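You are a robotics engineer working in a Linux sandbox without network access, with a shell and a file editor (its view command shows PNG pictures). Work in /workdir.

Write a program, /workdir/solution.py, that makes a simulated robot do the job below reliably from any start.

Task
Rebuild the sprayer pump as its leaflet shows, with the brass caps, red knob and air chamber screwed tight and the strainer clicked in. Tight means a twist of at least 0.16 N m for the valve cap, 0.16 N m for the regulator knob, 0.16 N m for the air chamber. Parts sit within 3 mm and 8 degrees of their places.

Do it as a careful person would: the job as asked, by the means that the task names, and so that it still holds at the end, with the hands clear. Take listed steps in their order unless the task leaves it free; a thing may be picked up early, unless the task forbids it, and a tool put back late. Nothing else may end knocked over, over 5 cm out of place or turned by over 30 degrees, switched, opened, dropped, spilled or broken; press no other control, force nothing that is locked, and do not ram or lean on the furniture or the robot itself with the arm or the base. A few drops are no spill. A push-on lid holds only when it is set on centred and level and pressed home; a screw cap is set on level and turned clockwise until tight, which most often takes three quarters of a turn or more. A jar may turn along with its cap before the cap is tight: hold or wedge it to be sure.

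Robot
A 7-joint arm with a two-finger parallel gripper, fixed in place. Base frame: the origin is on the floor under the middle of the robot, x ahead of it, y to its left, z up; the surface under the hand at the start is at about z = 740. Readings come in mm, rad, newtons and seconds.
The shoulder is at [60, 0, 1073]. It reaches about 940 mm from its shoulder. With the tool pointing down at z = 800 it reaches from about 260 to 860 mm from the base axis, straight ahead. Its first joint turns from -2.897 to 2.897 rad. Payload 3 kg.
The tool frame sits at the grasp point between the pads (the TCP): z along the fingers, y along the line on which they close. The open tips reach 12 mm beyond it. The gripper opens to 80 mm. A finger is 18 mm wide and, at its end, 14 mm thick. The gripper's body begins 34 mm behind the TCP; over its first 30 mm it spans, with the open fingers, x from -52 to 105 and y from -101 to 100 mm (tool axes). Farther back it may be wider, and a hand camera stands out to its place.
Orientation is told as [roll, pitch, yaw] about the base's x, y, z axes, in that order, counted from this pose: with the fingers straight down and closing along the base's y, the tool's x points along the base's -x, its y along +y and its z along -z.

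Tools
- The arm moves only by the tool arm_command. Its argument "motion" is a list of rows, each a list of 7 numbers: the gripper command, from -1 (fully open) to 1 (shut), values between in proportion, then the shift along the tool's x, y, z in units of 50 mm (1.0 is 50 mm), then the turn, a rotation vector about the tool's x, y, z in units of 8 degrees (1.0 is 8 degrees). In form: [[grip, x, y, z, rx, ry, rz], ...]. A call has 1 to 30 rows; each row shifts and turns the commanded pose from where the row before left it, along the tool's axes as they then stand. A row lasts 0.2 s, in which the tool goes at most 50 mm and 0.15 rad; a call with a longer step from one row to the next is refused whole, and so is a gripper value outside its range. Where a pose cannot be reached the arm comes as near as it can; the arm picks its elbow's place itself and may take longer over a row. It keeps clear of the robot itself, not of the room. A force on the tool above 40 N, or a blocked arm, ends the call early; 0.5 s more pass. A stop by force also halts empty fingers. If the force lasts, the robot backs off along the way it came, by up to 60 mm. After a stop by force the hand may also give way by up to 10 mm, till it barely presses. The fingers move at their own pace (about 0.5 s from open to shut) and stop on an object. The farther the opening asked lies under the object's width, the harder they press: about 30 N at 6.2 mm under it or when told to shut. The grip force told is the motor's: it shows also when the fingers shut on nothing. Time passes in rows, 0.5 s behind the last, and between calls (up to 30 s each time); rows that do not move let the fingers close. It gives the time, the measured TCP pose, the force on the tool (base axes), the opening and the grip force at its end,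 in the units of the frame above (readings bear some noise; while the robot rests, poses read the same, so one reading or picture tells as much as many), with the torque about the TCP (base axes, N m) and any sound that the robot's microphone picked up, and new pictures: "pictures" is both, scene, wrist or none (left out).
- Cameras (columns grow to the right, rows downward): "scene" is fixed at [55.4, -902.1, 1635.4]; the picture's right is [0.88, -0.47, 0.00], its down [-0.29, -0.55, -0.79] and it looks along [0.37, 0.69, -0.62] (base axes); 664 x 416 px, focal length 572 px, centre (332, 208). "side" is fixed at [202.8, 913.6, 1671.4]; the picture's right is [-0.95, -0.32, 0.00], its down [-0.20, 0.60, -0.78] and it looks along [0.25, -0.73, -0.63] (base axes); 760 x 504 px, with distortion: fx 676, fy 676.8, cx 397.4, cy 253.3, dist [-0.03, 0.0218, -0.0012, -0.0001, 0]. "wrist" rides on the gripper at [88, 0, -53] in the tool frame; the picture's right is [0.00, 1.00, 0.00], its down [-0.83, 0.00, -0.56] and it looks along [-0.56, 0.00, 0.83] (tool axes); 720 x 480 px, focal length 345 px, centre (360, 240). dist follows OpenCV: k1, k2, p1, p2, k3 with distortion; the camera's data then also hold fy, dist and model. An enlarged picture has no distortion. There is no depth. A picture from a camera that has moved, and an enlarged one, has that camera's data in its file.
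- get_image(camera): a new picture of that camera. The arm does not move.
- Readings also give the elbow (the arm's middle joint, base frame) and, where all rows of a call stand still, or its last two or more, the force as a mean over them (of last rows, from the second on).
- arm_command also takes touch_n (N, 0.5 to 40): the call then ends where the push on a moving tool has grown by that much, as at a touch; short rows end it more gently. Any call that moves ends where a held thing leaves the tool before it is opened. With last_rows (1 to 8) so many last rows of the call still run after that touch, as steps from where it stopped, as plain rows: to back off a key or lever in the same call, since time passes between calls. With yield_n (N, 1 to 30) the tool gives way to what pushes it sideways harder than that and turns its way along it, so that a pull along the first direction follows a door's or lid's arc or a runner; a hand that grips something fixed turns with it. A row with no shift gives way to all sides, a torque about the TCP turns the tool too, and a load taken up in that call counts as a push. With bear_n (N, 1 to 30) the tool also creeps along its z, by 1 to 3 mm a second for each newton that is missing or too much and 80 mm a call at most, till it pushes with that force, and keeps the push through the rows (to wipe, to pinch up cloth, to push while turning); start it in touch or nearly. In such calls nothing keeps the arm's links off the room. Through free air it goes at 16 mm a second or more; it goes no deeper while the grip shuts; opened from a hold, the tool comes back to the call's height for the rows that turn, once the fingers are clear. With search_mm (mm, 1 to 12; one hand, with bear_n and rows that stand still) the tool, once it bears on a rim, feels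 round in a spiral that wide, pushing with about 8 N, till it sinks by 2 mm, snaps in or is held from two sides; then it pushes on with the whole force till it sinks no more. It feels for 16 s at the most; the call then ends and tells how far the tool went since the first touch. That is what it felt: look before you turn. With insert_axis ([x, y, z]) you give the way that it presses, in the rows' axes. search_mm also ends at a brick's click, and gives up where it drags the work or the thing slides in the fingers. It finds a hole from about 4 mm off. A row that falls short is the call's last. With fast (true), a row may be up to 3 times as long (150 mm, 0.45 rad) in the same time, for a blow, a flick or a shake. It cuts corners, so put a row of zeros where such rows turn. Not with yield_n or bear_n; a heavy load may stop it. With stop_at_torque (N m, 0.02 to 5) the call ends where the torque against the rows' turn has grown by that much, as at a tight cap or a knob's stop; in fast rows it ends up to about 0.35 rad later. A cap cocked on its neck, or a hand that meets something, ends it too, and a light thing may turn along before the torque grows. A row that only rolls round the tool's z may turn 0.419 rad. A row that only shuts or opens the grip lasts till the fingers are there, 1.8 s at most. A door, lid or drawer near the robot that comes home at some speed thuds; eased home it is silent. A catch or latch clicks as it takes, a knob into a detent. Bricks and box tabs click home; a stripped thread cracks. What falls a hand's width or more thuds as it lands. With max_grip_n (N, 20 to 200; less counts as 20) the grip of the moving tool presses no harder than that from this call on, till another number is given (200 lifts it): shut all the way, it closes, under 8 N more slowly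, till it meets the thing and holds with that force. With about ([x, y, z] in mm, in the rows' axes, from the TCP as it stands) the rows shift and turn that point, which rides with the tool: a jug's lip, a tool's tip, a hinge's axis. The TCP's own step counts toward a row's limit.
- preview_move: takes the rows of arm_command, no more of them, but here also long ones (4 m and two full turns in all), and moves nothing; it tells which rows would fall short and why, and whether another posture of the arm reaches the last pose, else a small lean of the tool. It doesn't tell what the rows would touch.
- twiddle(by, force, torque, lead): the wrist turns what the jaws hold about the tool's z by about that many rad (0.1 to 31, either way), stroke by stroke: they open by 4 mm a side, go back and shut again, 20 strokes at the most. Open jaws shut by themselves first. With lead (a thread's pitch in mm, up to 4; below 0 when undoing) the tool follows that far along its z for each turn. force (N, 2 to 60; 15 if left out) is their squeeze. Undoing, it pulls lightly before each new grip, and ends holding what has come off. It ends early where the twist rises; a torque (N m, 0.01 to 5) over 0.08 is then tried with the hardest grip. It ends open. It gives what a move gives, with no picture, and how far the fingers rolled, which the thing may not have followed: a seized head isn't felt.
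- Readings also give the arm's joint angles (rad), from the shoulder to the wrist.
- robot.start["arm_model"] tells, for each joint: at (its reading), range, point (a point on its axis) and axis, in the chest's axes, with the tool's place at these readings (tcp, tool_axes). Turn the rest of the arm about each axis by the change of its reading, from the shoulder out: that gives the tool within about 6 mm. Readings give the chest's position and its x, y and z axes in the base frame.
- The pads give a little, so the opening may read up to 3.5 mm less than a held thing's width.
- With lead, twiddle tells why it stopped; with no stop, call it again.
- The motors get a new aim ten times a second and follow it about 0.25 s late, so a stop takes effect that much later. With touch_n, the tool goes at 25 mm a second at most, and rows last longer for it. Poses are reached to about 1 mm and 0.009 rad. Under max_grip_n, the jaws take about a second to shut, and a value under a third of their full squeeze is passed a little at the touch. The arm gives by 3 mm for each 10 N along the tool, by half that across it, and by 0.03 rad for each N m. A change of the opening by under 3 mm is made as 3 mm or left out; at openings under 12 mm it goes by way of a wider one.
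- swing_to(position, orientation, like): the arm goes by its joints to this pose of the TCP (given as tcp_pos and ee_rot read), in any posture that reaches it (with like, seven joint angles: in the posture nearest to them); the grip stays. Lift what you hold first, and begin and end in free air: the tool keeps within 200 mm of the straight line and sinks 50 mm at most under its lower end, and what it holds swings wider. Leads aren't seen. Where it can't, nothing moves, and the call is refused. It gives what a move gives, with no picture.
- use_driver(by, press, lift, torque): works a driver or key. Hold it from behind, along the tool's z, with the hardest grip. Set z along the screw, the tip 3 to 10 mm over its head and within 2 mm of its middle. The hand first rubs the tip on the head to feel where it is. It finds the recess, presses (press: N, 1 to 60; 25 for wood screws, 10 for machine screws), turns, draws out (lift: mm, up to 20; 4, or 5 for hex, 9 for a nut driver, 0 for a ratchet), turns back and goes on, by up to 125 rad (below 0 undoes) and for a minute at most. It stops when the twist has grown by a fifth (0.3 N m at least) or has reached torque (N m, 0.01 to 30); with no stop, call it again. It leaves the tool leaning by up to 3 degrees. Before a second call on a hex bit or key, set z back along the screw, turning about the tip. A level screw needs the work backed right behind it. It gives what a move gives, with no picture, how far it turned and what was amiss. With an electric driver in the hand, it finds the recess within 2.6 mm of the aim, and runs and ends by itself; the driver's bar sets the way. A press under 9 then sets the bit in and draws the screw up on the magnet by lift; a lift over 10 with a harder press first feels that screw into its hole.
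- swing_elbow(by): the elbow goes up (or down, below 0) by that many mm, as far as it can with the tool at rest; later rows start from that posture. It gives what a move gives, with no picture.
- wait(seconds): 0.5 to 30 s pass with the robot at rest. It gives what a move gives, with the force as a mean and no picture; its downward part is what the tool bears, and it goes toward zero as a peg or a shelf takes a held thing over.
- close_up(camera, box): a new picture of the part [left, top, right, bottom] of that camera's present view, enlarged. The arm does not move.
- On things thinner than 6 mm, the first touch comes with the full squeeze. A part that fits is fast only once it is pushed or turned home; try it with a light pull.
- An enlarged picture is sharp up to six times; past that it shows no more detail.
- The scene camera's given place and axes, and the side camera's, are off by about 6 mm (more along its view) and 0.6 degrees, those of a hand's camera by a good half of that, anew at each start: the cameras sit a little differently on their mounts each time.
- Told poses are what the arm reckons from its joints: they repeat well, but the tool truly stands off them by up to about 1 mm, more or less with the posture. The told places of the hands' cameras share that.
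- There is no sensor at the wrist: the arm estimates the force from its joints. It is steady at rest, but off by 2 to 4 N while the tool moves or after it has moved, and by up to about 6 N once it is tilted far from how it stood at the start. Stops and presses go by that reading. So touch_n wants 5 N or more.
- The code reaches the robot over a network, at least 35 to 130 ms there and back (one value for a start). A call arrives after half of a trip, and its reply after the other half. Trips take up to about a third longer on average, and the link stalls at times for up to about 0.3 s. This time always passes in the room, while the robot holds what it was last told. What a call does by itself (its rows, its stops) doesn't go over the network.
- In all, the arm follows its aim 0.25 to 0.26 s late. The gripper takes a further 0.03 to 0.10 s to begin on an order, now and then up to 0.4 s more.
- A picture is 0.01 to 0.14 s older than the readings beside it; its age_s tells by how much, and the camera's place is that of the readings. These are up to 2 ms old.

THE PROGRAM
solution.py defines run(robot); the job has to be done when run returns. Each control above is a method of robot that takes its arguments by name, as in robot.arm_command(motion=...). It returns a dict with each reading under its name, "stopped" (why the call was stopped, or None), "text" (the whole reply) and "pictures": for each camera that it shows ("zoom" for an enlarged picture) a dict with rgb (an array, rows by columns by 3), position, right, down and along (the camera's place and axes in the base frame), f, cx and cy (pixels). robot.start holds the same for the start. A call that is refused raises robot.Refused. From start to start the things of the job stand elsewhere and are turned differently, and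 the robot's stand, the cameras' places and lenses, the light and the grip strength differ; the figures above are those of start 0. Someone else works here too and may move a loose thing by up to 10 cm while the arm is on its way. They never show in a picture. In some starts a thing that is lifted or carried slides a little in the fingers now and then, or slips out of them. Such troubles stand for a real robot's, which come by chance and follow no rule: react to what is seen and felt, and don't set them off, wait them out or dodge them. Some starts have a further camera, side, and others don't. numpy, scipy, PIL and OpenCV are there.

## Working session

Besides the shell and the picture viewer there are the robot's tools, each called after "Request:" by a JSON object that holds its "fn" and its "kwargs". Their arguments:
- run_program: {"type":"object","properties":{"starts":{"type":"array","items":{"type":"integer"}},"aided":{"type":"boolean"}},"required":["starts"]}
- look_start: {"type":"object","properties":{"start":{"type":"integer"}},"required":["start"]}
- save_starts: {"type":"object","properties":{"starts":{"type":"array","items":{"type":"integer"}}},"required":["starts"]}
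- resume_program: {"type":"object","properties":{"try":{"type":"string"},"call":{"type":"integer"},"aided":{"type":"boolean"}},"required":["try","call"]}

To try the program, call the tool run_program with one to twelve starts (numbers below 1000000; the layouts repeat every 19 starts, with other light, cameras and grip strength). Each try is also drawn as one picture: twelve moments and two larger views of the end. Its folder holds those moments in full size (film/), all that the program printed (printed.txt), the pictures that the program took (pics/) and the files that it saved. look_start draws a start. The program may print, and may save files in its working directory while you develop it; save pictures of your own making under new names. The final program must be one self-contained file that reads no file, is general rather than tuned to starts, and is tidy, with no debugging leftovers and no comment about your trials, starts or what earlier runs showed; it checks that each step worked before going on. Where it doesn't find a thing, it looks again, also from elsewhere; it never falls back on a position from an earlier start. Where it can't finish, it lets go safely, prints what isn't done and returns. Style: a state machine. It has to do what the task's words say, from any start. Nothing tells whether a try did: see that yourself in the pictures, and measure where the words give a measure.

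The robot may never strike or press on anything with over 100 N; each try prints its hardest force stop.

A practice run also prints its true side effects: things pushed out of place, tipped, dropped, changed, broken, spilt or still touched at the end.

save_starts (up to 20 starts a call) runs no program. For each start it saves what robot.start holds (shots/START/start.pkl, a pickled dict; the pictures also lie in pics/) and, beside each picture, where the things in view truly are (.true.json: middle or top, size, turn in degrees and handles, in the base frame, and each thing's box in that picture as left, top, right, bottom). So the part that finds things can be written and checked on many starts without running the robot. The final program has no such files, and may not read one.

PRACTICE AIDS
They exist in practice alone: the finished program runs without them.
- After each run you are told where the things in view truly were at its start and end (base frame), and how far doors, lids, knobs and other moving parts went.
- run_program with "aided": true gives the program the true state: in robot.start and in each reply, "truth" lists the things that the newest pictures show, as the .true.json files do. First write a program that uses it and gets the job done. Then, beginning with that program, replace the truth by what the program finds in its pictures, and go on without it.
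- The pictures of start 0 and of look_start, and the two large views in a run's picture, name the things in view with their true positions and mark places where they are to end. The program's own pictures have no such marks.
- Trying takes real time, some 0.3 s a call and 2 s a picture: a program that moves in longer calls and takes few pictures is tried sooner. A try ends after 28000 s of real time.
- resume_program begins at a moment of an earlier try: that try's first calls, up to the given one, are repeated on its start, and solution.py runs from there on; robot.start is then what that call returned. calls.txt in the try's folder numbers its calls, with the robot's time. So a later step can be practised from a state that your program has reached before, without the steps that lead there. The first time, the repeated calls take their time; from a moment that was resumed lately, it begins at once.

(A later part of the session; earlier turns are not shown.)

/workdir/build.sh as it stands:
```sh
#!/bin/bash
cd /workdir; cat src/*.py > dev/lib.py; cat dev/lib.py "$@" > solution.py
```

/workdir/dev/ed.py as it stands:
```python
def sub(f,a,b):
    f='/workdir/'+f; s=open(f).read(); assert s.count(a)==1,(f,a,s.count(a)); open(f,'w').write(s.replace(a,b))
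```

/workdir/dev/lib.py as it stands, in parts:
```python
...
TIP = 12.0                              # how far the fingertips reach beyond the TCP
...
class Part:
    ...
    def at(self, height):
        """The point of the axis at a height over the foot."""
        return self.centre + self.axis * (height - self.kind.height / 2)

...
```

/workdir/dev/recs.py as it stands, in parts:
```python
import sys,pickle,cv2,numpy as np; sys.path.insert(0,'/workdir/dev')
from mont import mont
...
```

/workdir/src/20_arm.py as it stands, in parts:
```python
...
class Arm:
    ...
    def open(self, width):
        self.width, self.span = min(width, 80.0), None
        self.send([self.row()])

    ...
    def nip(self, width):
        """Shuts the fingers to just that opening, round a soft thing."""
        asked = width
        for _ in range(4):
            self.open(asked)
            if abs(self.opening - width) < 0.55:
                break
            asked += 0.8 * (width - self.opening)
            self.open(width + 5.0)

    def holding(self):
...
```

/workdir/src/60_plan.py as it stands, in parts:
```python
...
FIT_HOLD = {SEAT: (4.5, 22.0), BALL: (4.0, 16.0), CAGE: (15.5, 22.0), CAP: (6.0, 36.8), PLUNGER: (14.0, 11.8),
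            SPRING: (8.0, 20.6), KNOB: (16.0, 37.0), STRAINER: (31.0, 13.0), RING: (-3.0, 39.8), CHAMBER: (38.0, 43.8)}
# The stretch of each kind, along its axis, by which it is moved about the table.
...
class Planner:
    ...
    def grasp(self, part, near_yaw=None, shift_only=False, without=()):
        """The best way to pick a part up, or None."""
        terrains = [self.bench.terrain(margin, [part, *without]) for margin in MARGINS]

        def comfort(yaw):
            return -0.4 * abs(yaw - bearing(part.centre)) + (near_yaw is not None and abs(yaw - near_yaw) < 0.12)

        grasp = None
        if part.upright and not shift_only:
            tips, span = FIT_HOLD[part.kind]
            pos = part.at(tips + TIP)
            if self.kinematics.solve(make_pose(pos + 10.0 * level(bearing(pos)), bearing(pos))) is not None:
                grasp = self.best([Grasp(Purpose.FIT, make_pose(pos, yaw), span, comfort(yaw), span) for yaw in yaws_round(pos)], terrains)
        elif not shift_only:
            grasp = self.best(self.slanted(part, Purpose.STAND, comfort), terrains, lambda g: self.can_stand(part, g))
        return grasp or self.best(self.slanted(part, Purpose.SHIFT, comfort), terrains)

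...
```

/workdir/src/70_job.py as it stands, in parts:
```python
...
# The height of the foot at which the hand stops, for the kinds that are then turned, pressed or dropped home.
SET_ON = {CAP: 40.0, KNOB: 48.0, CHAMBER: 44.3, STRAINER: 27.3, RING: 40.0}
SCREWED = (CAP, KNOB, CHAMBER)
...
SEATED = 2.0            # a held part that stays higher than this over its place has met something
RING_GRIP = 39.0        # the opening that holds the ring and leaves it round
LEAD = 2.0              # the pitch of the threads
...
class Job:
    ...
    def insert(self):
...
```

View /tmp/a.png

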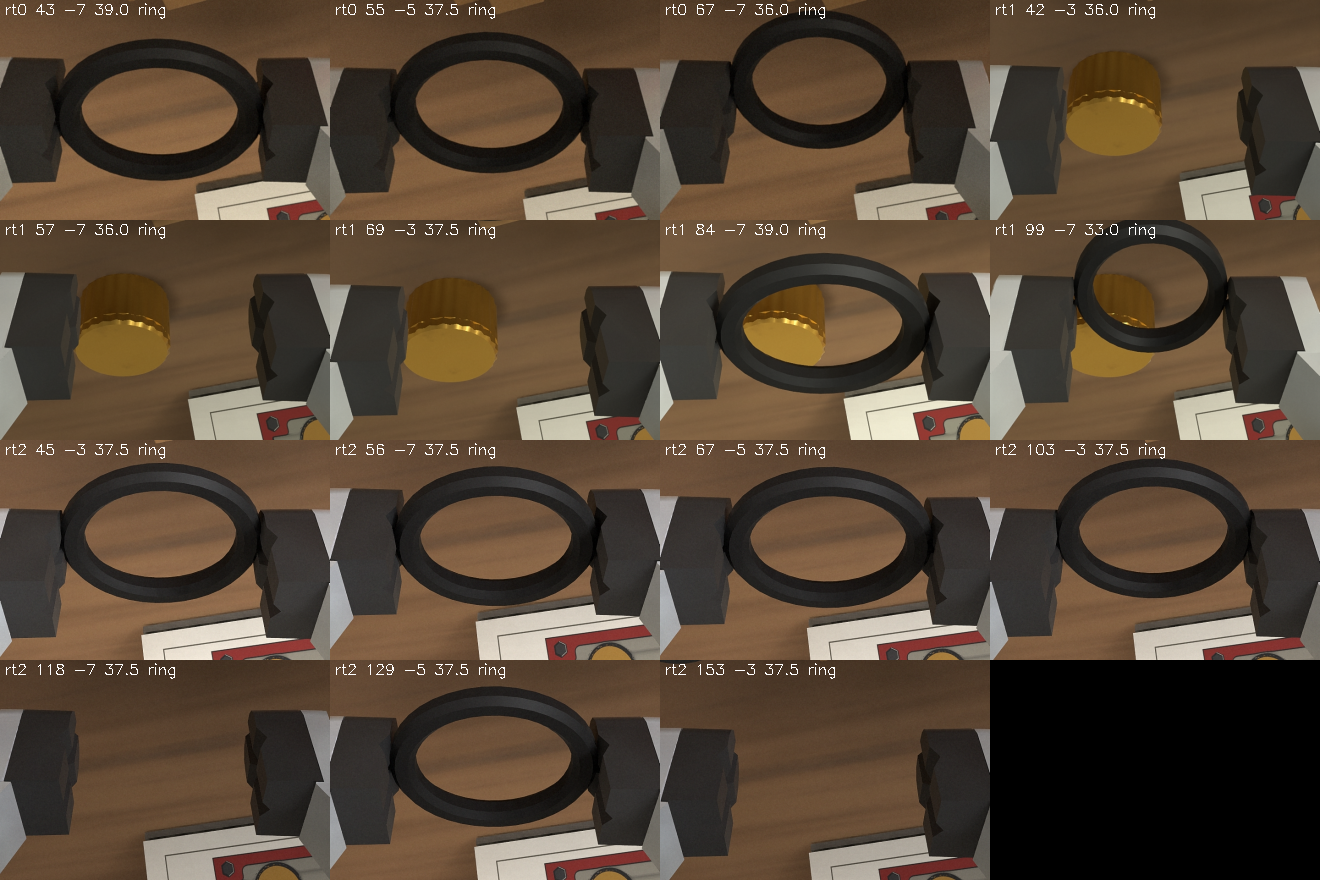

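```bash
cd /workdir; cat > /tmp/e1.py <<'E'
import sys; sys.path.insert(0,'/workdir/dev')
from ed import sub
sub('src/20_arm.py','''        """Shuts the fingers to just that opening, round a soft thing."""
        asked = width
        for _ in range(4):
            self.open(asked)
            if abs(self.opening - width) < 0.55:
                break
            asked += 0.8 * (width - self.opening)
            self.open(width + 5.0)
''','''        """Shuts the fingers to just that opening, round a soft thing. They scatter, so it may take some goes."""
        for _ in range(8):
            self.open(width)
            if abs(self.opening - width) < 0.7:
                break
            self.open(width + 6.0)
        self.width = self.opening
''')
sub('src/60_plan.py','RING: (-3.0, 39.8)','RING: (-6.5, 39.8)')
sub('src/60_plan.py','''            pos = part.at(tips + TIP)
''','''            pos = part.at(max(tips, self.bench.pump.origin[2] + 1.3 - part.bottom) + TIP)
''')
sub('src/70_job.py','RING: 40.0}','RING: 43.0}')
sub('src/70_job.py','RING_GRIP = 39.0 ','RING_GRIP = 38.8 ')
E
python3 /tmp/e1.py; ./build.sh dev/log.py
```

```text
(no output)
```

Request:
{"fn": "run_program", "kwargs": {"starts": [2,3,4,5,6,7,8,9,10,11,12,13], "aided": true}}

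```text
start 2: the program ran to its end; ended at 1542 s after 814 calls; force stops 0; side effects: none; picture: runs/017_start2/film.png
truly, at the start (base frame, mm): valve seat middle [721.0, 135.0, 744.0], turned 44.0 degrees; valve ball middle [674.0, 290.0, 748.0], turned -156.0 degrees; valve seat middle [446.0, 274.0, 744.0], turned 29.0 degrees; valve ball middle [596.0, 79.0, 748.0], turned -104.0 degrees; valve seat middle [784.0, -187.0, 744.0], turned 1.0 degrees; valve ball middle [789.0, 137.0, 748.0], turned -64.0 degrees; valve seat middle [781.0, 14.0, 744.0], turned -69.0 degrees; valve ball middle [510.0, -112.0, 748.0], turned -174.0 degrees; valve cage middle [794.0, 84.0, 751.0], turned -11.0 degrees; valve cage middle [523.0, 37.0, 751.0], turned -146.0 degrees; valve cage middle [750.0, 218.0, 751.0], turned -66.0 degrees; regulator plunger middle [469.0, -38.0, 754.0], turned -124.0 degrees; regulator spring middle [729.0, 342.0, 751.0], turned -114.0 degrees; sealing ring middle [680.0, -235.0, 757.0], turned -90.0 degrees; valve cap middle [539.0, -29.0, 751.0], turned -73.0 degrees; valve cap middle [578.0, -242.0, 751.0], turned 147.0 degrees
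truly, at the end (base frame, mm): valve seat middle [630.0, 4.0, 766.0], turned 31.0 degrees; valve ball middle [630.0, -60.0, 776.0], turned 139.0 degrees; valve seat middle [630.0, -124.0, 766.0], turned 21.0 degrees; valve ball middle [698.0, 12.0, 776.0], turned -100.0 degrees; valve seat middle [630.0, -60.0, 766.0], turned -1.0 degrees; valve ball middle [630.0, 4.0, 776.0], turned -120.0 degrees; valve seat middle [698.0, 12.0, 766.0], turned -71.0 degrees; valve ball middle [630.0, -124.0, 776.0], turned -173.0 degrees; valve cage middle [630.0, 4.0, 782.0], turned -7.0 degrees; valve cage middle [630.0, -124.0, 782.0], turned -152.0 degrees; valve cage middle [630.0, -60.0, 782.0], turned -70.0 degrees; regulator plunger middle [698.0, 11.0, 798.0], turned -128.0 degrees; regulator spring middle [697.0, 11.0, 805.0], turned -120.0 degrees; sealing ring middle [658.0, -86.0, 767.0], turned 29.0 degrees; valve cap middle [630.0, 4.0, 786.0], turned -69.0 degrees; valve cap middle [630.0, -60.0, 786.0], turned 147.0 degrees
insert: the sealing ring is no longer in the fingers
the sealing ring is not at its port
choose: no sealing ring is in sight
choose: no sealing ring is in sight
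choose: no sealing ring is in sight

start 3: the program ran to its end; ended at 944 s after 519 calls; force stops 0; side effects: none; picture: runs/017_start3/film.png
truly, at the start (base frame, mm): valve seat middle [773.0, 160.0, 744.0], turned 31.0 degrees; valve ball middle [815.0, 173.0, 748.0], turned -99.0 degrees; valve seat middle [504.0, 234.0, 744.0], turned 92.0 degrees; valve ball middle [581.0, 80.0, 748.0], turned 84.0 degrees; valve seat middle [729.0, 104.0, 744.0], turned -14.0 degrees; valve ball middle [753.0, 208.0, 748.0], turned -89.0 degrees; valve seat middle [745.0, 2.0, 744.0], turned 7.0 degrees; valve ball middle [595.0, 196.0, 748.0], turned 126.0 degrees; valve cage middle [852.0, 281.0, 751.0], turned 21.0 degrees; valve cage middle [421.0, 200.0, 751.0], turned -167.0 degrees; valve cage middle [528.0, 38.0, 751.0], turned 25.0 degrees; regulator plunger middle [460.0, -66.0, 754.0], turned -89.0 degrees; regulator spring middle [617.0, 310.0, 751.0], turned -137.0 degrees; sealing ring middle [680.0, -235.0, 757.0], turned -90.0 degrees; valve cap middle [786.0, -122.0, 751.0], turned 120.0 degrees; valve cap middle [857.0, -309.0, 751.0], turned -4.0 degrees
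truly, at the end (base frame, mm): valve seat middle [630.0, 4.0, 766.0], turned 34.0 degrees; valve ball middle [698.0, 12.0, 776.0], turned -105.0 degrees; valve seat middle [630.0, -124.0, 766.0], turned 100.0 degrees; valve ball middle [630.0, -124.0, 776.0], turned 102.0 degrees; valve seat middle [630.0, -60.0, 766.0], turned -22.0 degrees; valve ball middle [630.0, -60.0, 776.0], turned -87.0 degrees; valve seat middle [698.0, 12.0, 766.0], turned 162.0 degrees; valve ball middle [630.0, 4.0, 776.0], turned 136.0 degrees; valve cage middle [630.0, -124.0, 782.0], turned 10.0 degrees; valve cage middle [630.0, -60.0, 782.0], turned -172.0 degrees; valve cage middle [630.0, 4.0, 782.0], turned 21.0 degrees; regulator plunger middle [460.0, -66.0, 754.0], turned -89.0 degrees; regulator spring middle [617.0, 310.0, 751.0], turned -137.0 degrees; sealing ring middle [680.0, -235.0, 757.0], turned -90.0 degrees; valve cap middle [630.0, 4.0, 786.0], turned 120.0 degrees; valve cap middle [857.0, -309.0, 751.0], turned -4.0 degrees
no valve cap seems within reach
no valve cap seems within reach
no valve cap seems within reach
no valve cap seems within reach
no valve cap seems within reach
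no valve cap seems within reach
no valve cap seems within reach
no valve cap seems within reach
no valve cap seems within reach

start 4: the program ran to its end; ended at 294 s after 197 calls; force stops 0; side effects: none; picture: runs/017_start4/film.png
truly, at the start (base frame, mm): valve seat middle [595.0, -37.0, 744.0], turned -49.0 degrees; valve ball middle [819.0, -16.0, 748.0], turned 63.0 degrees; valve seat middle [552.0, -248.0, 744.0], turned -45.0 degrees; valve ball middle [628.0, -91.0, 748.0], turned -73.0 degrees; valve seat middle [632.0, 124.0, 744.0], turned 114.0 degrees; valve ball middle [734.0, -271.0, 754.0], turned -8.0 degrees; valve seat middle [779.0, 38.0, 744.0], turned -40.0 degrees; valve ball middle [635.0, 68.0, 748.0], turned 60.0 degrees; valve cage middle [813.0, -59.0, 751.0], turned 107.0 degrees; valve cage middle [833.0, -115.0, 751.0], turned 138.0 degrees; valve cage middle [484.0, -165.0, 751.0], turned 58.0 degrees; regulator plunger middle [835.0, 71.0, 754.0], turned -50.0 degrees; regulator spring middle [769.0, 106.0, 751.0], turned 62.0 degrees; sealing ring middle [732.0, -333.0, 757.0], turned -87.0 degrees; valve cap middle [808.0, -337.0, 751.0], turned -64.0 degrees; valve cap middle [651.0, -360.0, 751.0], turned -5.0 degrees
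truly, at the end (base frame, mm): valve seat middle [680.0, -96.0, 775.0], turned -53.0 degrees; valve ball middle [819.0, -16.0, 748.0], turned 63.0 degrees; valve seat middle [552.0, -248.0, 744.0], turned -45.0 degrees; valve ball middle [628.0, -91.0, 748.0], turned -73.0 degrees; valve seat middle [680.0, -96.0, 784.0], turned 113.0 degrees; valve ball middle [734.0, -271.0, 754.0], turned -8.0 degrees; valve seat middle [680.0, -96.0, 766.0], turned -42.0 degrees; valve ball middle [635.0, 68.0, 748.0], turned 60.0 degrees; valve cage middle [813.0, -59.0, 751.0], turned 107.0 degrees; valve cage middle [833.0, -115.0, 751.0], turned 138.0 degrees; valve cage middle [484.0, -165.0, 751.0], turned 58.0 degrees; regulator plunger middle [835.0, 71.0, 754.0], turned -50.0 degrees; regulator spring middle [769.0, 106.0, 751.0], turned 62.0 degrees; sealing ring middle [732.0, -333.0, 757.0], turned -87.0 degrees; valve cap middle [808.0, -337.0, 751.0], turned -64.0 degrees; valve cap middle [651.0, -360.0, 751.0], turned -5.0 degrees
check: stopped in row 1: the held thing left the tool; the commanded pose is now the measured one
check: stopped in row 1: the held thing left the tool; the commanded pose is now the measured one
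the valve seat is not home

start 5: the program ran to its end; ended at 1695 s after 933 calls; force stops 0; side effects: none; picture: runs/017_start5/film.png
truly, at the start (base frame, mm): valve seat middle [780.0, -282.0, 744.0], turned -59.0 degrees; valve ball middle [763.0, 67.0, 748.0], turned 72.0 degrees; valve seat middle [723.0, 21.0, 744.0], turned 82.0 degrees; valve ball middle [606.0, 179.0, 748.0], turned 167.0 degrees; valve seat middle [568.0, -332.0, 744.0], turned 83.0 degrees; valve ball middle [779.0, -102.0, 748.0], turned -4.0 degrees; valve seat middle [539.0, -108.0, 744.0], turned -130.0 degrees; valve ball middle [735.0, -360.0, 748.0], turned -168.0 degrees; valve cage middle [803.0, 179.0, 751.0], turned -177.0 degrees; valve cage middle [793.0, -230.0, 751.0], turned 64.0 degrees; valve cage middle [863.0, 76.0, 751.0], turned 132.0 degrees; regulator plunger middle [785.0, -161.0, 754.0], turned 134.0 degrees; regulator spring middle [931.0, 146.0, 751.0], turned 134.0 degrees; sealing ring middle [680.0, -385.0, 757.0], turned -90.0 degrees; valve cap middle [455.0, -397.0, 751.0], turned -150.0 degrees; valve cap middle [477.0, -230.0, 751.0], turned 87.0 degrees
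truly, at the end (base frame, mm): valve seat middle [630.0, -274.0, 766.0], turned -58.0 degrees; valve ball middle [630.0, -274.0, 776.0], turned 98.0 degrees; valve seat middle [630.0, -146.0, 766.0], turned 80.0 degrees; valve seat middle [698.0, -138.0, 766.0], turned 87.0 degrees; valve ball middle [630.0, -210.0, 776.0], turned -159.0 degrees; valve seat middle [630.0, -210.0, 766.0], turned -143.0 degrees; valve ball middle [630.0, -146.0, 776.0], turned -167.0 degrees; valve cage middle [630.0, -210.0, 782.0], turned 179.0 degrees; valve cage middle [630.0, -146.0, 782.0], turned 67.0 degrees; valve cage middle [631.0, -274.0, 782.0], turned 121.0 degrees; regulator plunger middle [697.0, -138.0, 798.0], turned 130.0 degrees; regulator spring middle [696.0, -138.0, 805.0], turned 89.0 degrees; sealing ring middle [698.0, -209.0, 777.0], turned -56.0 degrees; valve cap middle [630.0, -210.0, 786.0], turned -145.0 degrees; valve cap middle [630.0, -274.0, 786.0], turned 81.0 degrees; valve cap middle [630.0, -146.0, 786.0], turned -6.0 degrees
the strainer is not home
the strainer is not home
pick: the fingers hold no air chamber
pick: the fingers hold no air chamber
pick: the fingers hold no air chamber
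pick: the fingers hold no air chamber
pick: stopped in row 2: the arm was blocked (forearm on something outside); the commanded pose is now the measured one
pick: the fingers hold no air chamber
no air chamber seems within reach
no air chamber seems within reach
no air chamber seems within reach

start 6: the program ran to its end; ended at 539 s after 373 calls; force stops 0; side effects: none; picture: runs/017_start6/film.png
truly, at the start (base frame, mm): valve seat middle [466.0, -16.0, 744.0], turned 67.0 degrees; valve ball middle [607.0, 329.0, 748.0], turned -178.0 degrees; valve seat middle [773.0, 280.0, 744.0], turned -51.0 degrees; valve ball middle [527.0, 303.0, 748.0], turned -34.0 degrees; valve seat middle [708.0, 152.0, 744.0], turned -54.0 degrees; valve ball middle [820.0, 38.0, 748.0], turned 91.0 degrees; valve seat middle [497.0, 208.0, 744.0], turned 74.0 degrees; valve ball middle [800.0, -12.0, 748.0], turned 14.0 degrees; valve cage middle [526.0, -27.0, 751.0], turned -85.0 degrees; valve cage middle [787.0, 194.0, 751.0], turned 72.0 degrees; valve cage middle [630.0, 383.0, 751.0], turned 147.0 degrees; regulator plunger middle [746.0, -88.0, 754.0], turned 171.0 degrees; regulator spring middle [772.0, 89.0, 751.0], turned 73.0 degrees; sealing ring middle [680.0, -185.0, 757.0], turned -90.0 degrees; valve cap middle [740.0, -249.0, 751.0], turned -161.0 degrees; valve cap middle [691.0, -342.0, 751.0], turned 166.0 degrees
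truly, at the end (base frame, mm): valve seat middle [630.0, -10.0, 766.0], turned 68.0 degrees; valve ball middle [630.0, -10.0, 776.0], turned 157.0 degrees; valve seat middle [630.0, -74.0, 766.0], turned -50.0 degrees; valve ball middle [630.0, 54.0, 776.0], turned -47.0 degrees; valve seat middle [698.0, 62.0, 766.0], turned -54.0 degrees; valve ball middle [820.0, 38.0, 748.0], turned 91.0 degrees; valve seat middle [630.0, 54.0, 766.0], turned 74.0 degrees; valve ball middle [630.0, -74.0, 776.0], turned -22.0 degrees; valve cage middle [526.0, -27.0, 751.0], turned -85.0 degrees; valve cage middle [787.0, 194.0, 751.0], turned 72.0 degrees; valve cage middle [630.0, 383.0, 751.0], turned 147.0 degrees; regulator plunger middle [746.0, -88.0, 754.0], turned 171.0 degrees; regulator spring middle [772.0, 89.0, 751.0], turned 73.0 degrees; sealing ring middle [680.0, -185.0, 757.0], turned -90.0 degrees; valve cap middle [740.0, -249.0, 751.0], turned -161.0 degrees; valve cap middle [691.0, -342.0, 751.0], turned 166.0 degrees
choose: no valve ball is in sight
choose: no valve ball is in sight
choose: no valve ball is in sight

start 7: the program ran to its end; ended at 499 s after 325 calls; force stops 0; side effects: none; picture: runs/017_start7/film.png
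truly, at the start (base frame, mm): valve seat middle [550.0, 258.0, 744.0], turned 143.0 degrees; valve ball middle [450.0, 373.0, 748.0], turned -177.0 degrees; valve seat middle [527.0, 318.0, 744.0], turned -115.0 degrees; valve ball middle [392.0, 791.0, 748.0], turned 3.0 degrees; valve seat middle [318.0, 543.0, 744.0], turned 101.0 degrees; valve ball middle [736.0, 445.0, 748.0], turned 49.0 degrees; valve seat middle [414.0, 706.0, 744.0], turned -43.0 degrees; valve ball middle [406.0, 754.0, 748.0], turned 26.0 degrees; valve cage middle [631.0, 529.0, 751.0], turned 25.0 degrees; valve cage middle [685.0, 484.0, 751.0], turned -69.0 degrees; valve cage middle [369.0, 405.0, 751.0], turned -179.0 degrees; regulator plunger middle [464.0, 438.0, 754.0], turned -118.0 degrees; regulator spring middle [472.0, 691.0, 751.0], turned 179.0 degrees; sealing ring middle [718.0, 315.0, 757.0], turned -45.0 degrees; valve cap middle [592.0, 152.0, 751.0], turned -139.0 degrees; valve cap middle [907.0, 220.0, 751.0], turned 135.0 degrees
truly, at the end (base frame, mm): valve seat middle [559.0, 403.0, 766.0], turned 144.0 degrees; valve ball middle [450.0, 373.0, 748.0], turned -177.0 degrees; valve seat middle [513.0, 449.0, 766.0], turned -114.0 degrees; valve ball middle [392.0, 791.0, 748.0], turned 3.0 degrees; valve seat middle [604.0, 358.0, 766.0], turned 99.0 degrees; valve ball middle [736.0, 445.0, 748.0], turned 49.0 degrees; valve seat middle [604.0, 357.0, 775.0], turned -73.0 degrees; valve ball middle [406.0, 754.0, 748.0], turned 26.0 degrees; valve cage middle [631.0, 529.0, 751.0], turned 25.0 degrees; valve cage middle [685.0, 484.0, 751.0], turned -69.0 degrees; valve cage middle [369.0, 405.0, 751.0], turned -179.0 degrees; regulator plunger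 middle [464.0, 438.0, 754.0], turned -118.0 degrees; regulator spring middle [472.0, 691.0, 751.0], turned 179.0 degrees; sealing ring middle [718.0, 315.0, 757.0], turned -45.0 degrees; valve cap middle [592.0, 152.0, 751.0], turned -139.0 degrees; valve cap middle [907.0, 220.0, 751.0], turned 135.0 degrees
insert: stopped in row 2: the held thing left the tool; the commanded pose is now the measured one
no valve seat seems within reach
the valve seat is not where it was
choose: no valve seat is in sight
choose: no valve seat is in sight
choose: no valve seat is in sight

start 8: the program ran to its end; ended at 1205 s after 716 calls; force stops 0; side effects: none; picture: runs/017_start8/film.png
truly, at the start (base frame, mm): valve seat middle [575.0, 302.0, 744.0], turned 104.0 degrees; valve ball middle [511.0, -45.0, 748.0], turned 85.0 degrees; valve seat middle [696.0, 333.0, 744.0], turned -82.0 degrees; valve ball middle [539.0, 23.0, 748.0], turned 8.0 degrees; valve seat middle [543.0, 85.0, 744.0], turned 33.0 degrees; valve ball middle [712.0, 227.0, 748.0], turned 95.0 degrees; valve seat middle [505.0, 314.0, 744.0], turned -68.0 degrees; valve ball middle [538.0, 130.0, 748.0], turned 11.0 degrees; valve cage middle [590.0, 181.0, 751.0], turned -85.0 degrees; valve cage middle [401.0, 241.0, 751.0], turned 20.0 degrees; valve cage middle [738.0, 150.0, 751.0], turned 20.0 degrees; regulator plunger middle [505.0, 215.0, 754.0], turned -74.0 degrees; regulator spring middle [874.0, 210.0, 751.0], turned -172.0 degrees; sealing ring middle [680.0, -235.0, 757.0], turned -90.0 degrees; valve cap middle [776.0, 81.0, 751.0], turned 49.0 degrees; valve cap middle [606.0, -289.0, 751.0], turned -112.0 degrees
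truly, at the end (base frame, mm): valve seat middle [698.0, 12.0, 766.0], turned 102.0 degrees; valve ball middle [698.0, 12.0, 776.0], turned 141.0 degrees; valve seat middle [629.0, -124.0, 766.0], turned -86.0 degrees; valve ball middle [630.0, 4.0, 776.0], turned 0.0 degrees; valve seat middle [630.0, 4.0, 766.0], turned 39.0 degrees; valve ball middle [630.0, -60.0, 776.0], turned 92.0 degrees; valve seat middle [630.0, -60.0, 766.0], turned -63.0 degrees; valve ball middle [629.0, -124.0, 776.0], turned 46.0 degrees; valve cage middle [631.0, 4.0, 782.0], turned -91.0 degrees; valve cage middle [630.0, -124.0, 782.0], turned 32.0 degrees; valve cage middle [630.0, -60.0, 782.0], turned 12.0 degrees; regulator plunger middle [505.0, 215.0, 754.0], turned -74.0 degrees; regulator spring middle [874.0, 210.0, 751.0], turned -172.0 degrees; sealing ring middle [680.0, -235.0, 757.0], turned -90.0 degrees; valve cap middle [630.0, 4.0, 786.0], turned 44.0 degrees; valve cap middle [630.0, -60.0, 786.0], turned -110.0 degrees
insert: the part has slipped out of the fingers
insert: the part has slipped out of the fingers
insert: the valve cap does not go in
insert: the valve cap does not go in
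insert: the valve cap does not go in
insert: the valve cap does not go in
insert: the valve cap does not go in
insert: the valve cap does not go in
insert: the valve cap does not go in

start 9: the program ran to its end; ended at 1565 s after 784 calls; force stops 1, the hardest at 50 N; side effects: none; picture: runs/017_start9/film.png
truly, at the start (base frame, mm): valve seat middle [517.0, 47.0, 744.0], turned 36.0 degrees; valve ball middle [600.0, 219.0, 748.0], turned -32.0 degrees; valve seat middle [777.0, 178.0, 744.0], turned -72.0 degrees; valve ball middle [688.0, 200.0, 748.0], turned 124.0 degrees; valve seat middle [700.0, 185.0, 744.0], turned 165.0 degrees; valve ball middle [562.0, -101.0, 748.0], turned 1.0 degrees; valve seat middle [482.0, -120.0, 744.0], turned -73.0 degrees; valve ball middle [764.0, -12.0, 748.0], turned -3.0 degrees; valve cage middle [637.0, 281.0, 751.0], turned -172.0 degrees; valve cage middle [566.0, 50.0, 751.0], turned 14.0 degrees; valve cage middle [736.0, 113.0, 751.0], turned -85.0 degrees; regulator plunger middle [563.0, -34.0, 754.0], turned -175.0 degrees; regulator spring middle [711.0, 240.0, 751.0], turned -6.0 degrees; sealing ring middle [680.0, -285.0, 757.0], turned -90.0 degrees; valve cap middle [767.0, -191.0, 751.0], turned 101.0 degrees; valve cap middle [583.0, -276.0, 751.0], turned 117.0 degrees
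truly, at the end (base frame, mm): valve seat middle [630.0, -174.0, 766.0], turned 55.0 degrees; valve ball middle [698.0, -39.0, 776.0], turned 38.0 degrees; valve seat middle [630.0, -46.0, 766.0], turned -86.0 degrees; valve ball middle [630.0, -46.0, 776.0], turned 35.0 degrees; valve seat middle [698.0, -39.0, 766.0], turned 152.0 degrees; valve ball middle [630.0, -110.0, 776.0], turned 61.0 degrees; valve seat middle [630.0, -110.0, 766.0], turned -68.0 degrees; valve ball middle [630.0, -174.0, 776.0], turned -14.0 degrees; valve cage middle [630.0, -174.0, 782.0], turned -175.0 degrees; valve cage middle [630.0, -110.0, 782.0], turned 7.0 degrees; valve cage middle [630.0, -46.0, 782.0], turned -89.0 degrees; regulator plunger middle [698.0, -37.0, 798.0], turned -171.0 degrees; regulator spring middle [697.0, -36.0, 805.0], turned -10.0 degrees; sealing ring middle [698.0, -110.0, 777.0], turned -105.0 degrees; valve cap middle [630.0, -46.0, 786.0], turned 101.0 degrees; valve cap middle [630.0, -110.0, 786.0], turned 135.0 degrees

start 10: the program ran to its end; ended at 502 s after 250 calls; force stops 0; side effects: none; picture: runs/017_start10/film.png
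truly, at the start (base frame, mm): valve seat middle [576.0, -104.0, 744.0], turned 134.0 degrees; valve ball middle [602.0, 264.0, 748.0], turned 155.0 degrees; valve seat middle [775.0, 399.0, 744.0], turned 8.0 degrees; valve ball middle [725.0, 399.0, 748.0], turned 130.0 degrees; valve seat middle [746.0, 29.0, 744.0], turned 107.0 degrees; valve ball middle [447.0, 100.0, 748.0], turned 162.0 degrees; valve seat middle [419.0, 221.0, 744.0], turned -169.0 degrees; valve ball middle [496.0, 229.0, 748.0], turned 174.0 degrees; valve cage middle [542.0, 360.0, 751.0], turned -151.0 degrees; valve cage middle [528.0, 167.0, 751.0], turned -71.0 degrees; valve cage middle [432.0, 296.0, 751.0], turned -74.0 degrees; regulator plunger middle [731.0, 315.0, 754.0], turned -87.0 degrees; regulator spring middle [489.0, 102.0, 751.0], turned 85.0 degrees; sealing ring middle [680.0, -135.0, 757.0], turned -90.0 degrees; valve cap middle [565.0, 53.0, 751.0], turned 172.0 degrees; valve cap middle [494.0, -71.0, 751.0], turned 98.0 degrees
truly, at the end (base frame, mm): valve seat middle [630.0, 40.0, 766.0], turned 129.0 degrees; valve ball middle [602.0, 264.0, 748.0], turned 155.0 degrees; valve seat middle [775.0, 399.0, 744.0], turned 8.0 degrees; valve ball middle [725.0, 399.0, 748.0], turned 130.0 degrees; valve seat middle [746.0, 29.0, 744.0], turned 107.0 degrees; valve ball middle [447.0, 100.0, 748.0], turned 162.0 degrees; valve seat middle [630.0, 104.0, 766.0], turned -171.0 degrees; valve ball middle [496.0, 229.0, 748.0], turned 174.0 degrees; valve cage middle [542.0, 360.0, 751.0], turned -151.0 degrees; valve cage middle [528.0, 167.0, 751.0], turned -71.0 degrees; valve cage middle [432.0, 296.0, 751.0], turned -74.0 degrees; regulator plunger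 middle [731.0, 315.0, 754.0], turned -87.0 degrees; regulator spring middle [489.0, 102.0, 751.0], turned 85.0 degrees; sealing ring middle [680.0, -135.0, 757.0], turned -90.0 degrees; valve cap middle [565.0, 53.0, 751.0], turned 172.0 degrees; valve cap middle [494.0, -71.0, 751.0], turned 98.0 degrees
the valve seat has been moved
the valve seat has been moved
the valve seat has been moved
the valve seat has been moved
the valve seat has been moved
the valve seat has been moved
the valve seat has been moved
the valve seat has been moved
the valve seat has been moved
the valve seat has been moved
the valve seat has been moved
the valve seat has been moved
the valve seat has been moved
the valve seat has been moved
the valve seat has been moved
the valve seat has been moved
the valve seat has been moved

start 11: the program ran to its end; ended at 500 s after 297 calls; force stops 0; side effects: none; picture: runs/017_start11/film.png
truly, at the start (base frame, mm): valve seat middle [903.0, 147.0, 744.0], turned -120.0 degrees; valve ball middle [506.0, -162.0, 748.0], turned -151.0 degrees; valve seat middle [766.0, -244.0, 744.0], turned -132.0 degrees; valve ball middle [725.0, -84.0, 748.0], turned -117.0 degrees; valve seat middle [721.0, 182.0, 744.0], turned 31.0 degrees; valve ball middle [461.0, -73.0, 748.0], turned 160.0 degrees; valve seat middle [779.0, 88.0, 744.0], turned -112.0 degrees; valve ball middle [674.0, -48.0, 748.0], turned -90.0 degrees; valve cage middle [734.0, -4.0, 751.0], turned -24.0 degrees; valve cage middle [496.0, 128.0, 751.0], turned -52.0 degrees; valve cage middle [467.0, -121.0, 751.0], turned -31.0 degrees; regulator plunger middle [585.0, 160.0, 754.0], turned -144.0 degrees; regulator spring middle [709.0, 111.0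, 751.0], turned 35.0 degrees; sealing ring middle [680.0, -385.0, 757.0], turned -90.0 degrees; valve cap middle [582.0, -482.0, 751.0], turned -118.0 degrees; valve cap middle [749.0, -493.0, 751.0], turned -143.0 degrees
truly, at the end (base frame, mm): valve seat middle [630.0, -273.0, 775.0], turned -95.0 degrees; valve ball middle [506.0, -162.0, 748.0], turned -151.0 degrees; valve seat middle [630.0, -210.0, 786.0], turned -129.0 degrees; valve ball middle [725.0, -84.0, 748.0], turned -117.0 degrees; valve seat middle [630.0, -274.0, 766.0], turned 30.0 degrees; valve ball middle [461.0, -73.0, 748.0], turned 160.0 degrees; valve seat middle [630.0, -146.0, 766.0], turned -114.0 degrees; valve ball middle [674.0, -48.0, 748.0], turned -90.0 degrees; valve cage middle [734.0, -4.0, 751.0], turned -24.0 degrees; valve cage middle [496.0, 128.0, 751.0], turned -52.0 degrees; valve cage middle [467.0, -121.0, 751.0], turned -31.0 degrees; regulator plunger middle [585.0, 160.0, 754.0], turned -144.0 degrees; regulator spring middle [709.0, 111.0, 751.0], turned 35.0 degrees; sealing ring middle [680.0, -385.0, 757.0], turned -90.0 degrees; valve cap middle [582.0, -482.0, 751.0], turned -118.0 degrees; valve cap middle [749.0, -493.0, 751.0], turned -143.0 degrees
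insert: stopped in row 2: the held thing left the tool; the commanded pose is now the measured one
no valve seat seems within reach
the valve seat is not where it was
choose: no valve seat is in sight
no valve seat seems within reach
the valve seat is not where it was
choose: no valve seat is in sight

start 12: the program ran to its end; ended at 1498 s after 806 calls; force stops 0; side effects: none; picture: runs/017_start12/film.png
truly, at the start (base frame, mm): valve seat middle [584.0, 111.0, 744.0], turned 57.0 degrees; valve ball middle [597.0, 209.0, 748.0], turned 127.0 degrees; valve seat middle [594.0, 460.0, 744.0], turned 70.0 degrees; valve ball middle [492.0, 342.0, 748.0], turned -88.0 degrees; valve seat middle [578.0, 391.0, 744.0], turned 144.0 degrees; valve ball middle [539.0, 411.0, 748.0], turned 99.0 degrees; valve seat middle [642.0, 460.0, 744.0], turned 83.0 degrees; valve ball middle [495.0, 381.0, 748.0], turned -155.0 degrees; valve cage middle [580.0, 283.0, 751.0], turned -131.0 degrees; valve cage middle [778.0, 257.0, 751.0], turned -148.0 degrees; valve cage middle [760.0, 44.0, 751.0], turned 120.0 degrees; regulator plunger middle [776.0, 206.0, 754.0], turned -75.0 degrees; regulator spring middle [665.0, 213.0, 751.0], turned 15.0 degrees; sealing ring middle [680.0, -85.0, 757.0], turned -90.0 degrees; valve cap middle [669.0, -283.0, 751.0], turned -75.0 degrees; valve cap middle [525.0, 77.0, 751.0], turned -23.0 degrees
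truly, at the end (base frame, mm): valve seat middle [698.0, 162.0, 766.0], turned 58.0 degrees; valve ball middle [698.0, 162.0, 776.0], turned 130.0 degrees; valve seat middle [630.0, 90.0, 766.0], turned 67.0 degrees; valve ball middle [630.0, 26.0, 776.0], turned -109.0 degrees; valve seat middle [630.0, 154.0, 766.0], turned 139.0 degrees; valve ball middle [630.0, 154.0, 776.0], turned 96.0 degrees; valve seat middle [630.0, 26.0, 766.0], turned 58.0 degrees; valve ball middle [630.0, 90.0, 776.0], turned -166.0 degrees; valve cage middle [630.0, 154.0, 782.0], turned -135.0 degrees; valve cage middle [631.0, 91.0, 782.0], turned -148.0 degrees; valve cage middle [630.0, 26.0, 782.0], turned 118.0 degrees; regulator plunger middle [698.0, 163.0, 798.0], turned -79.0 degrees; regulator spring middle [699.0, 163.0, 805.0], turned 11.0 degrees; sealing ring middle [698.0, 90.0, 777.0], turned -53.0 degrees; valve cap middle [630.0, 90.0, 786.0], turned -77.0 degrees; valve cap middle [630.0, 154.0, 786.0], turned -27.0 degrees
no sealing ring seems within reach
pick: the sealing ring has stayed behind
insert: the sealing ring is no longer in the fingers

start 13: the program ran to its end; ended at 615 s after 327 calls; force stops 0; side effects: none; picture: runs/017_start13/film.png
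truly, at the start (base frame, mm): valve seat middle [537.0, -218.0, 744.0], turned -120.0 degrees; valve ball middle [777.0, -370.0, 748.0], turned 141.0 degrees; valve seat middle [394.0, -409.0, 744.0], turned -113.0 degrees; valve ball middle [583.0, -127.0, 748.0], turned 42.0 degrees; valve seat middle [687.0, -368.0, 744.0], turned -95.0 degrees; valve ball middle [619.0, -490.0, 748.0], turned -168.0 degrees; valve seat middle [343.0, -248.0, 744.0], turned -180.0 degrees; valve ball middle [591.0, -387.0, 748.0], turned 104.0 degrees; valve cage middle [469.0, -610.0, 751.0], turned 104.0 degrees; valve cage middle [702.0, -153.0, 751.0], turned 167.0 degrees; valve cage middle [651.0, -449.0, 751.0], turned -7.0 degrees; regulator plunger middle [574.0, -503.0, 754.0], turned 128.0 degrees; regulator spring middle [715.0, -418.0, 751.0], turned 127.0 degrees; sealing ring middle [350.0, -612.0, 757.0], turned -135.0 degrees; valve cap middle [331.0, -357.0, 751.0], turned -178.0 degrees; valve cap middle [263.0, -490.0, 751.0], turned -95.0 degrees
truly, at the end (base frame, mm): valve seat middle [393.0, -498.0, 766.0], turned -122.0 degrees; valve ball middle [777.0, -370.0, 748.0], turned 141.0 degrees; valve seat middle [537.0, -450.0, 794.0], turned -119.0 degrees; valve ball middle [483.0, -407.0, 776.0], turned 64.0 degrees; valve seat middle [483.0, -407.0, 766.0], turned -105.0 degrees; valve ball middle [619.0, -490.0, 748.0], turned -168.0 degrees; valve seat middle [439.0, -452.0, 766.0], turned 179.0 degrees; valve ball middle [591.0, -387.0, 748.0], turned 104.0 degrees; valve cage middle [469.0, -610.0, 751.0], turned 104.0 degrees; valve cage middle [702.0, -153.0, 751.0], turned 167.0 degrees; valve cage middle [651.0, -449.0, 751.0], turned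 -7.0 degrees; regulator plunger middle [574.0, -503.0, 754.0], turned 128.0 degrees; regulator spring middle [715.0, -418.0, 751.0], turned 127.0 degrees; sealing ring middle [350.0, -612.0, 757.0], turned -135.0 degrees; valve cap middle [331.0, -357.0, 751.0], turned -178.0 degrees; valve cap middle [263.0, -490.0, 751.0], turned -95.0 degrees
the valve ball has been moved
the valve ball has been moved
the valve ball has been moved
the valve ball has been moved
the valve ball has been moved
the valve ball has been moved
the valve ball has been moved
the valve ball has been moved
the valve ball has been moved
the valve ball has been moved
the valve ball has been moved
the valve ball has been moved
the valve ball has been moved
the valve ball has been moved
the valve ball has been moved
the valve ball has been moved
the valve ball has been moved
```

```bash
cd /workdir; echo "--- 4"; cut -c1-170 runs/017_start4/log.txt | head -32
```

```text
--- 4
69s #35 seat pre FIT at[779.0,38.0,745.0] m0.96 y0.1 p0.0 fit[0.0,-0.0] 1.00 sh1.00 co1.00 truth[-0.0,0.1,-0.8]
81s #46 seat over o20.5 fit[0.1,0.3] 1.00 sh0.94 co1.00 truth([0.3,-0.3,-0.0],0)
89s #53 seat in high 0.3 z799.6 o20.5 F[-5.0,1.0,7.0]
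  #57 arm_command stopped in row 1: the held thing left the tool; the commanded pose is now the measured one {}
!! 57 check: stopped in row 1: the held thing left the tool; the commanded pose is now the measured one
169s #105 seat pre FIT at[595.0,-37.0,745.0] m0.94 y0.1 p0.0 fit[-0.2,-0.0] 1.00 sh1.00 co1.00 truth[-0.4,0.4,-0.8]
178s #113 seat over o20.5 fit[-0.1,0.3] 1.00 sh0.92 co1.00 truth([0.0,0.6,0.1],0)
187s #121 seat in high 0.3 z799.6 o20.5 F[-4.0,1.0,6.0]
  #125 arm_command stopped in row 1: the held thing left the tool; the commanded pose is now the measured one {}
!! 125 check: stopped in row 1: the held thing left the tool; the commanded pose is now the measured one
267s #173 seat pre FIT at[632.0,124.0,745.0] m0.96 y0.1 p0.0 fit[-0.5,-0.2] 1.00 sh1.00 co1.00 truth[-0.1,-0.1,-0.8]
276s #181 seat over o20.5 fit[-0.0,0.4] 1.00 sh0.94 co1.00 truth([0.3,0.7,-0.0],0)
283s #186 seat in high 0.3 z799.6 o20.5 F[-1.0,0.0,5.0]
289s #192 seat check [1.   1.   0.41] truth([-0.4,0.2,-1.0],0)
292s #195 seat check [1.   1.   0.34] truth([-0.4,0.2,-1.0],0)
!! 195 the valve seat is not home
!! 197 not done: the valve seat at the valve 1 port
!! 197 not done: the valve seat at the valve 2 port
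!! 197 not done: the valve seat at the valve 3 port
!! 197 not done: the valve seat at the regulator port
!! 197 not done: the valve ball at the valve 1 port
!! 197 not done: the valve ball at the valve 2 port
!! 197 not done: the valve ball at the valve 3 port
!! 197 not done: the valve ball at the regulator port
!! 197 not done: the valve cage at the valve 1 port
!! 197 not done: the valve cage at the valve 2 port
!! 197 not done: the valve cage at the valve 3 port
!! 197 not done: the valve cap at the valve 1 port
!! 197 not done: the valve cap at the valve 2 port
!! 197 not done: the valve cap at the valve 3 port
!! 197 not done: the regulator plunger at the regulator port
!! 197 not done: the regulator spring at the regulator port
```

```bash
cd /workdir; echo "--- 7"; cut -c1-170 runs/017_start7/log.txt | grep -v "check \[1" | head -24; echo "--- 11"; cut -c1-170 runs/017_start11/log.txt | head -30
```

```text
--- 7
60s #34 seat pre FIT at[527.0,319.0,745.0] m0.95 y0.1 p0.0 fit[-0.3,0.0] 1.00 sh1.00 co1.00 truth[-0.0,-0.7,-0.8]
69s #42 seat over o20.8 fit[0.1,0.2] 1.00 sh0.94 co1.00 truth([0.2,-0.4,-0.1],0)
78s #50 seat in high 0.0 z799.3 o20.8 F[-0.0,-2.0,6.0]
93s #63 seat pre FIT at[550.0,258.0,745.0] m0.96 y0.1 p0.0 fit[-0.3,-0.3] 1.00 sh1.00 co1.00 truth[0.5,0.0,-0.8]
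105s #74 seat over o20.4 fit[-0.1,0.1] 1.00 sh0.88 co1.00 truth([-0.1,-0.1,-0.2],0)
114s #82 seat in high 0.0 z799.3 o20.4 F[-1.0,-1.0,4.0]
129s #95 seat pre FIT at[317.0,543.0,745.0] m0.95 y0.1 p0.0 fit[-0.2,-0.3] 1.00 sh1.00 co1.00 truth[0.5,-0.1,-0.8]
140s #103 seat over o20.8 fit[0.1,0.4] 0.93 sh0.96 co1.00 truth([0.3,0.1,0.8],0)
149s #111 seat in high 0.0 z799.3 o20.8 F[-2.0,-1.0,5.0]
  #114 arm_command stopped in row 2: the held thing left the tool; the commanded pose is now the measured one {}
!! 114 insert: stopped in row 2: the held thing left the tool; the commanded pose is now the measured one
220s #150 seat pre SHIFT at[414.0,706.0,745.0] m0.95 y0.1 p0.0 fit[-0.1,0.3] 1.00 sh1.00 co1.00 truth[-0.0,0.1,-0.8]
234s #162 seat down o20.4 fit[-0.0,0.1] 1.00 sh0.83 co1.00 truth([-0.4,-0.5,0.4],0)
248s #173 seat pre FIT at[401.0,488.0,745.0] m0.95 y-0.3 p0.0 fit[-0.1,-0.0] 1.00 sh1.00 co1.00 truth[0.9,-0.6,-0.8]
260s #184 seat over o20.4 fit[-0.3,-0.1] 0.96 sh0.92 co1.00 truth([-0.4,0.1,0.3],0)
266s #189 seat in high -0.2 z799.1 o20.4 F[-1.0,-1.0,4.0]
!! 195 no valve seat seems within reach
!! 199 the valve seat is not where it was
!! 241 choose: no valve seat is in sight
!! 282 choose: no valve seat is in sight
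!! 323 choose: no valve seat is in sight
!! 325 not done: the valve seat at the regulator port
!! 325 not done: the valve ball at the valve 1 port
!! 325 not done: the valve ball at the valve 2 port
--- 11
72s #35 seat pre FIT at[778.0,87.0,744.0] m0.94 y0.1 p0.0 fit[-0.2,0.6] 1.00 sh1.00 co1.00 truth[0.8,0.8,0.2]
84s #44 seat over o20.8 fit[-0.2,-0.0] 0.89 sh0.92 co0.98 truth([-1.1,0.6,-0.0],0)
93s #52 seat in high 0.4 z798.7 o20.8 F[-2.0,-2.0,6.0]
101s #59 seat check [1. 1. 1.] truth([0.1,-0.5,0.0],0)
123s #68 seat pre FIT at[765.0,-244.0,744.0] m0.93 y0.1 p0.0 fit[0.1,0.7] 1.00 sh1.00 co1.00 truth[0.8,0.3,0.2]
136s #79 seat over o20.7 fit[-0.2,-0.1] 0.89 sh0.96 co1.00 truth([-0.9,0.2,-0.2],0)
142s #84 seat in high 0.4 z798.7 o20.7 F[-5.0,-0.0,7.0]
150s #91 seat check [1. 1. 1.] truth([0.3,-0.5,20.0],15)
159s #97 seat pre FIT at[721.0,182.0,744.0] m0.92 y0.8 p0.0 fit[0.2,-0.2] 1.00 sh1.00 co1.00 truth[0.3,-0.3,0.2]
170s #104 seat over o20.8 fit[0.0,0.1] 0.91 sh0.92 co1.00 truth([-0.6,-0.1,0.1],0)
179s #112 seat in high 0.2 z798.5 o20.8 F[-1.0,0.0,7.0]
  #115 arm_command stopped in row 2: the held thing left the tool; the commanded pose is now the measured one {}
!! 115 insert: stopped in row 2: the held thing left the tool; the commanded pose is now the measured one
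243s #141 seat pre SHIFT at[903.0,146.0,744.0] m0.92 y-2.4 p0.7 fit[0.1,-0.3] 1.00 sh1.00 co1.00 truth[-0.1,0.5,0.2]
260s #153 seat down o20.7 fit[0.0,0.0] 1.00 sh0.92 co1.00 truth([1.3,0.0,0.1],0)
277s #164 seat pre FIT at[579.0,-37.0,744.0] m0.92 y-0.1 p0.0 fit[-0.2,-0.2] 1.00 sh1.00 co1.00 truth[0.0,-1.0,0.2]
289s #174 seat over o20.7 fit[-0.0,0.0] 0.84 sh0.92 co1.00 truth([-0.5,0.1,-0.6],0)
298s #182 seat in high 0.2 z798.5 o20.6 F[-2.0,1.0,5.0]
305s #188 seat check [1. 1. 1.] truth([0.6,-0.5,0.0],0)
!! 188 no valve seat seems within reach
!! 192 the valve seat is not where it was
!! 233 choose: no valve seat is in sight
!! 250 no valve seat seems within reach
!! 254 the valve seat is not where it was
!! 295 choose: no valve seat is in sight
!! 297 not done: the valve seat at the regulator port
!! 297 not done: the valve ball at the valve 1 port
!! 297 not done: the valve ball at the valve 2 port
!! 297 not done: the valve ball at the valve 3 port
!! 297 not done: the valve ball at the regulator port
```

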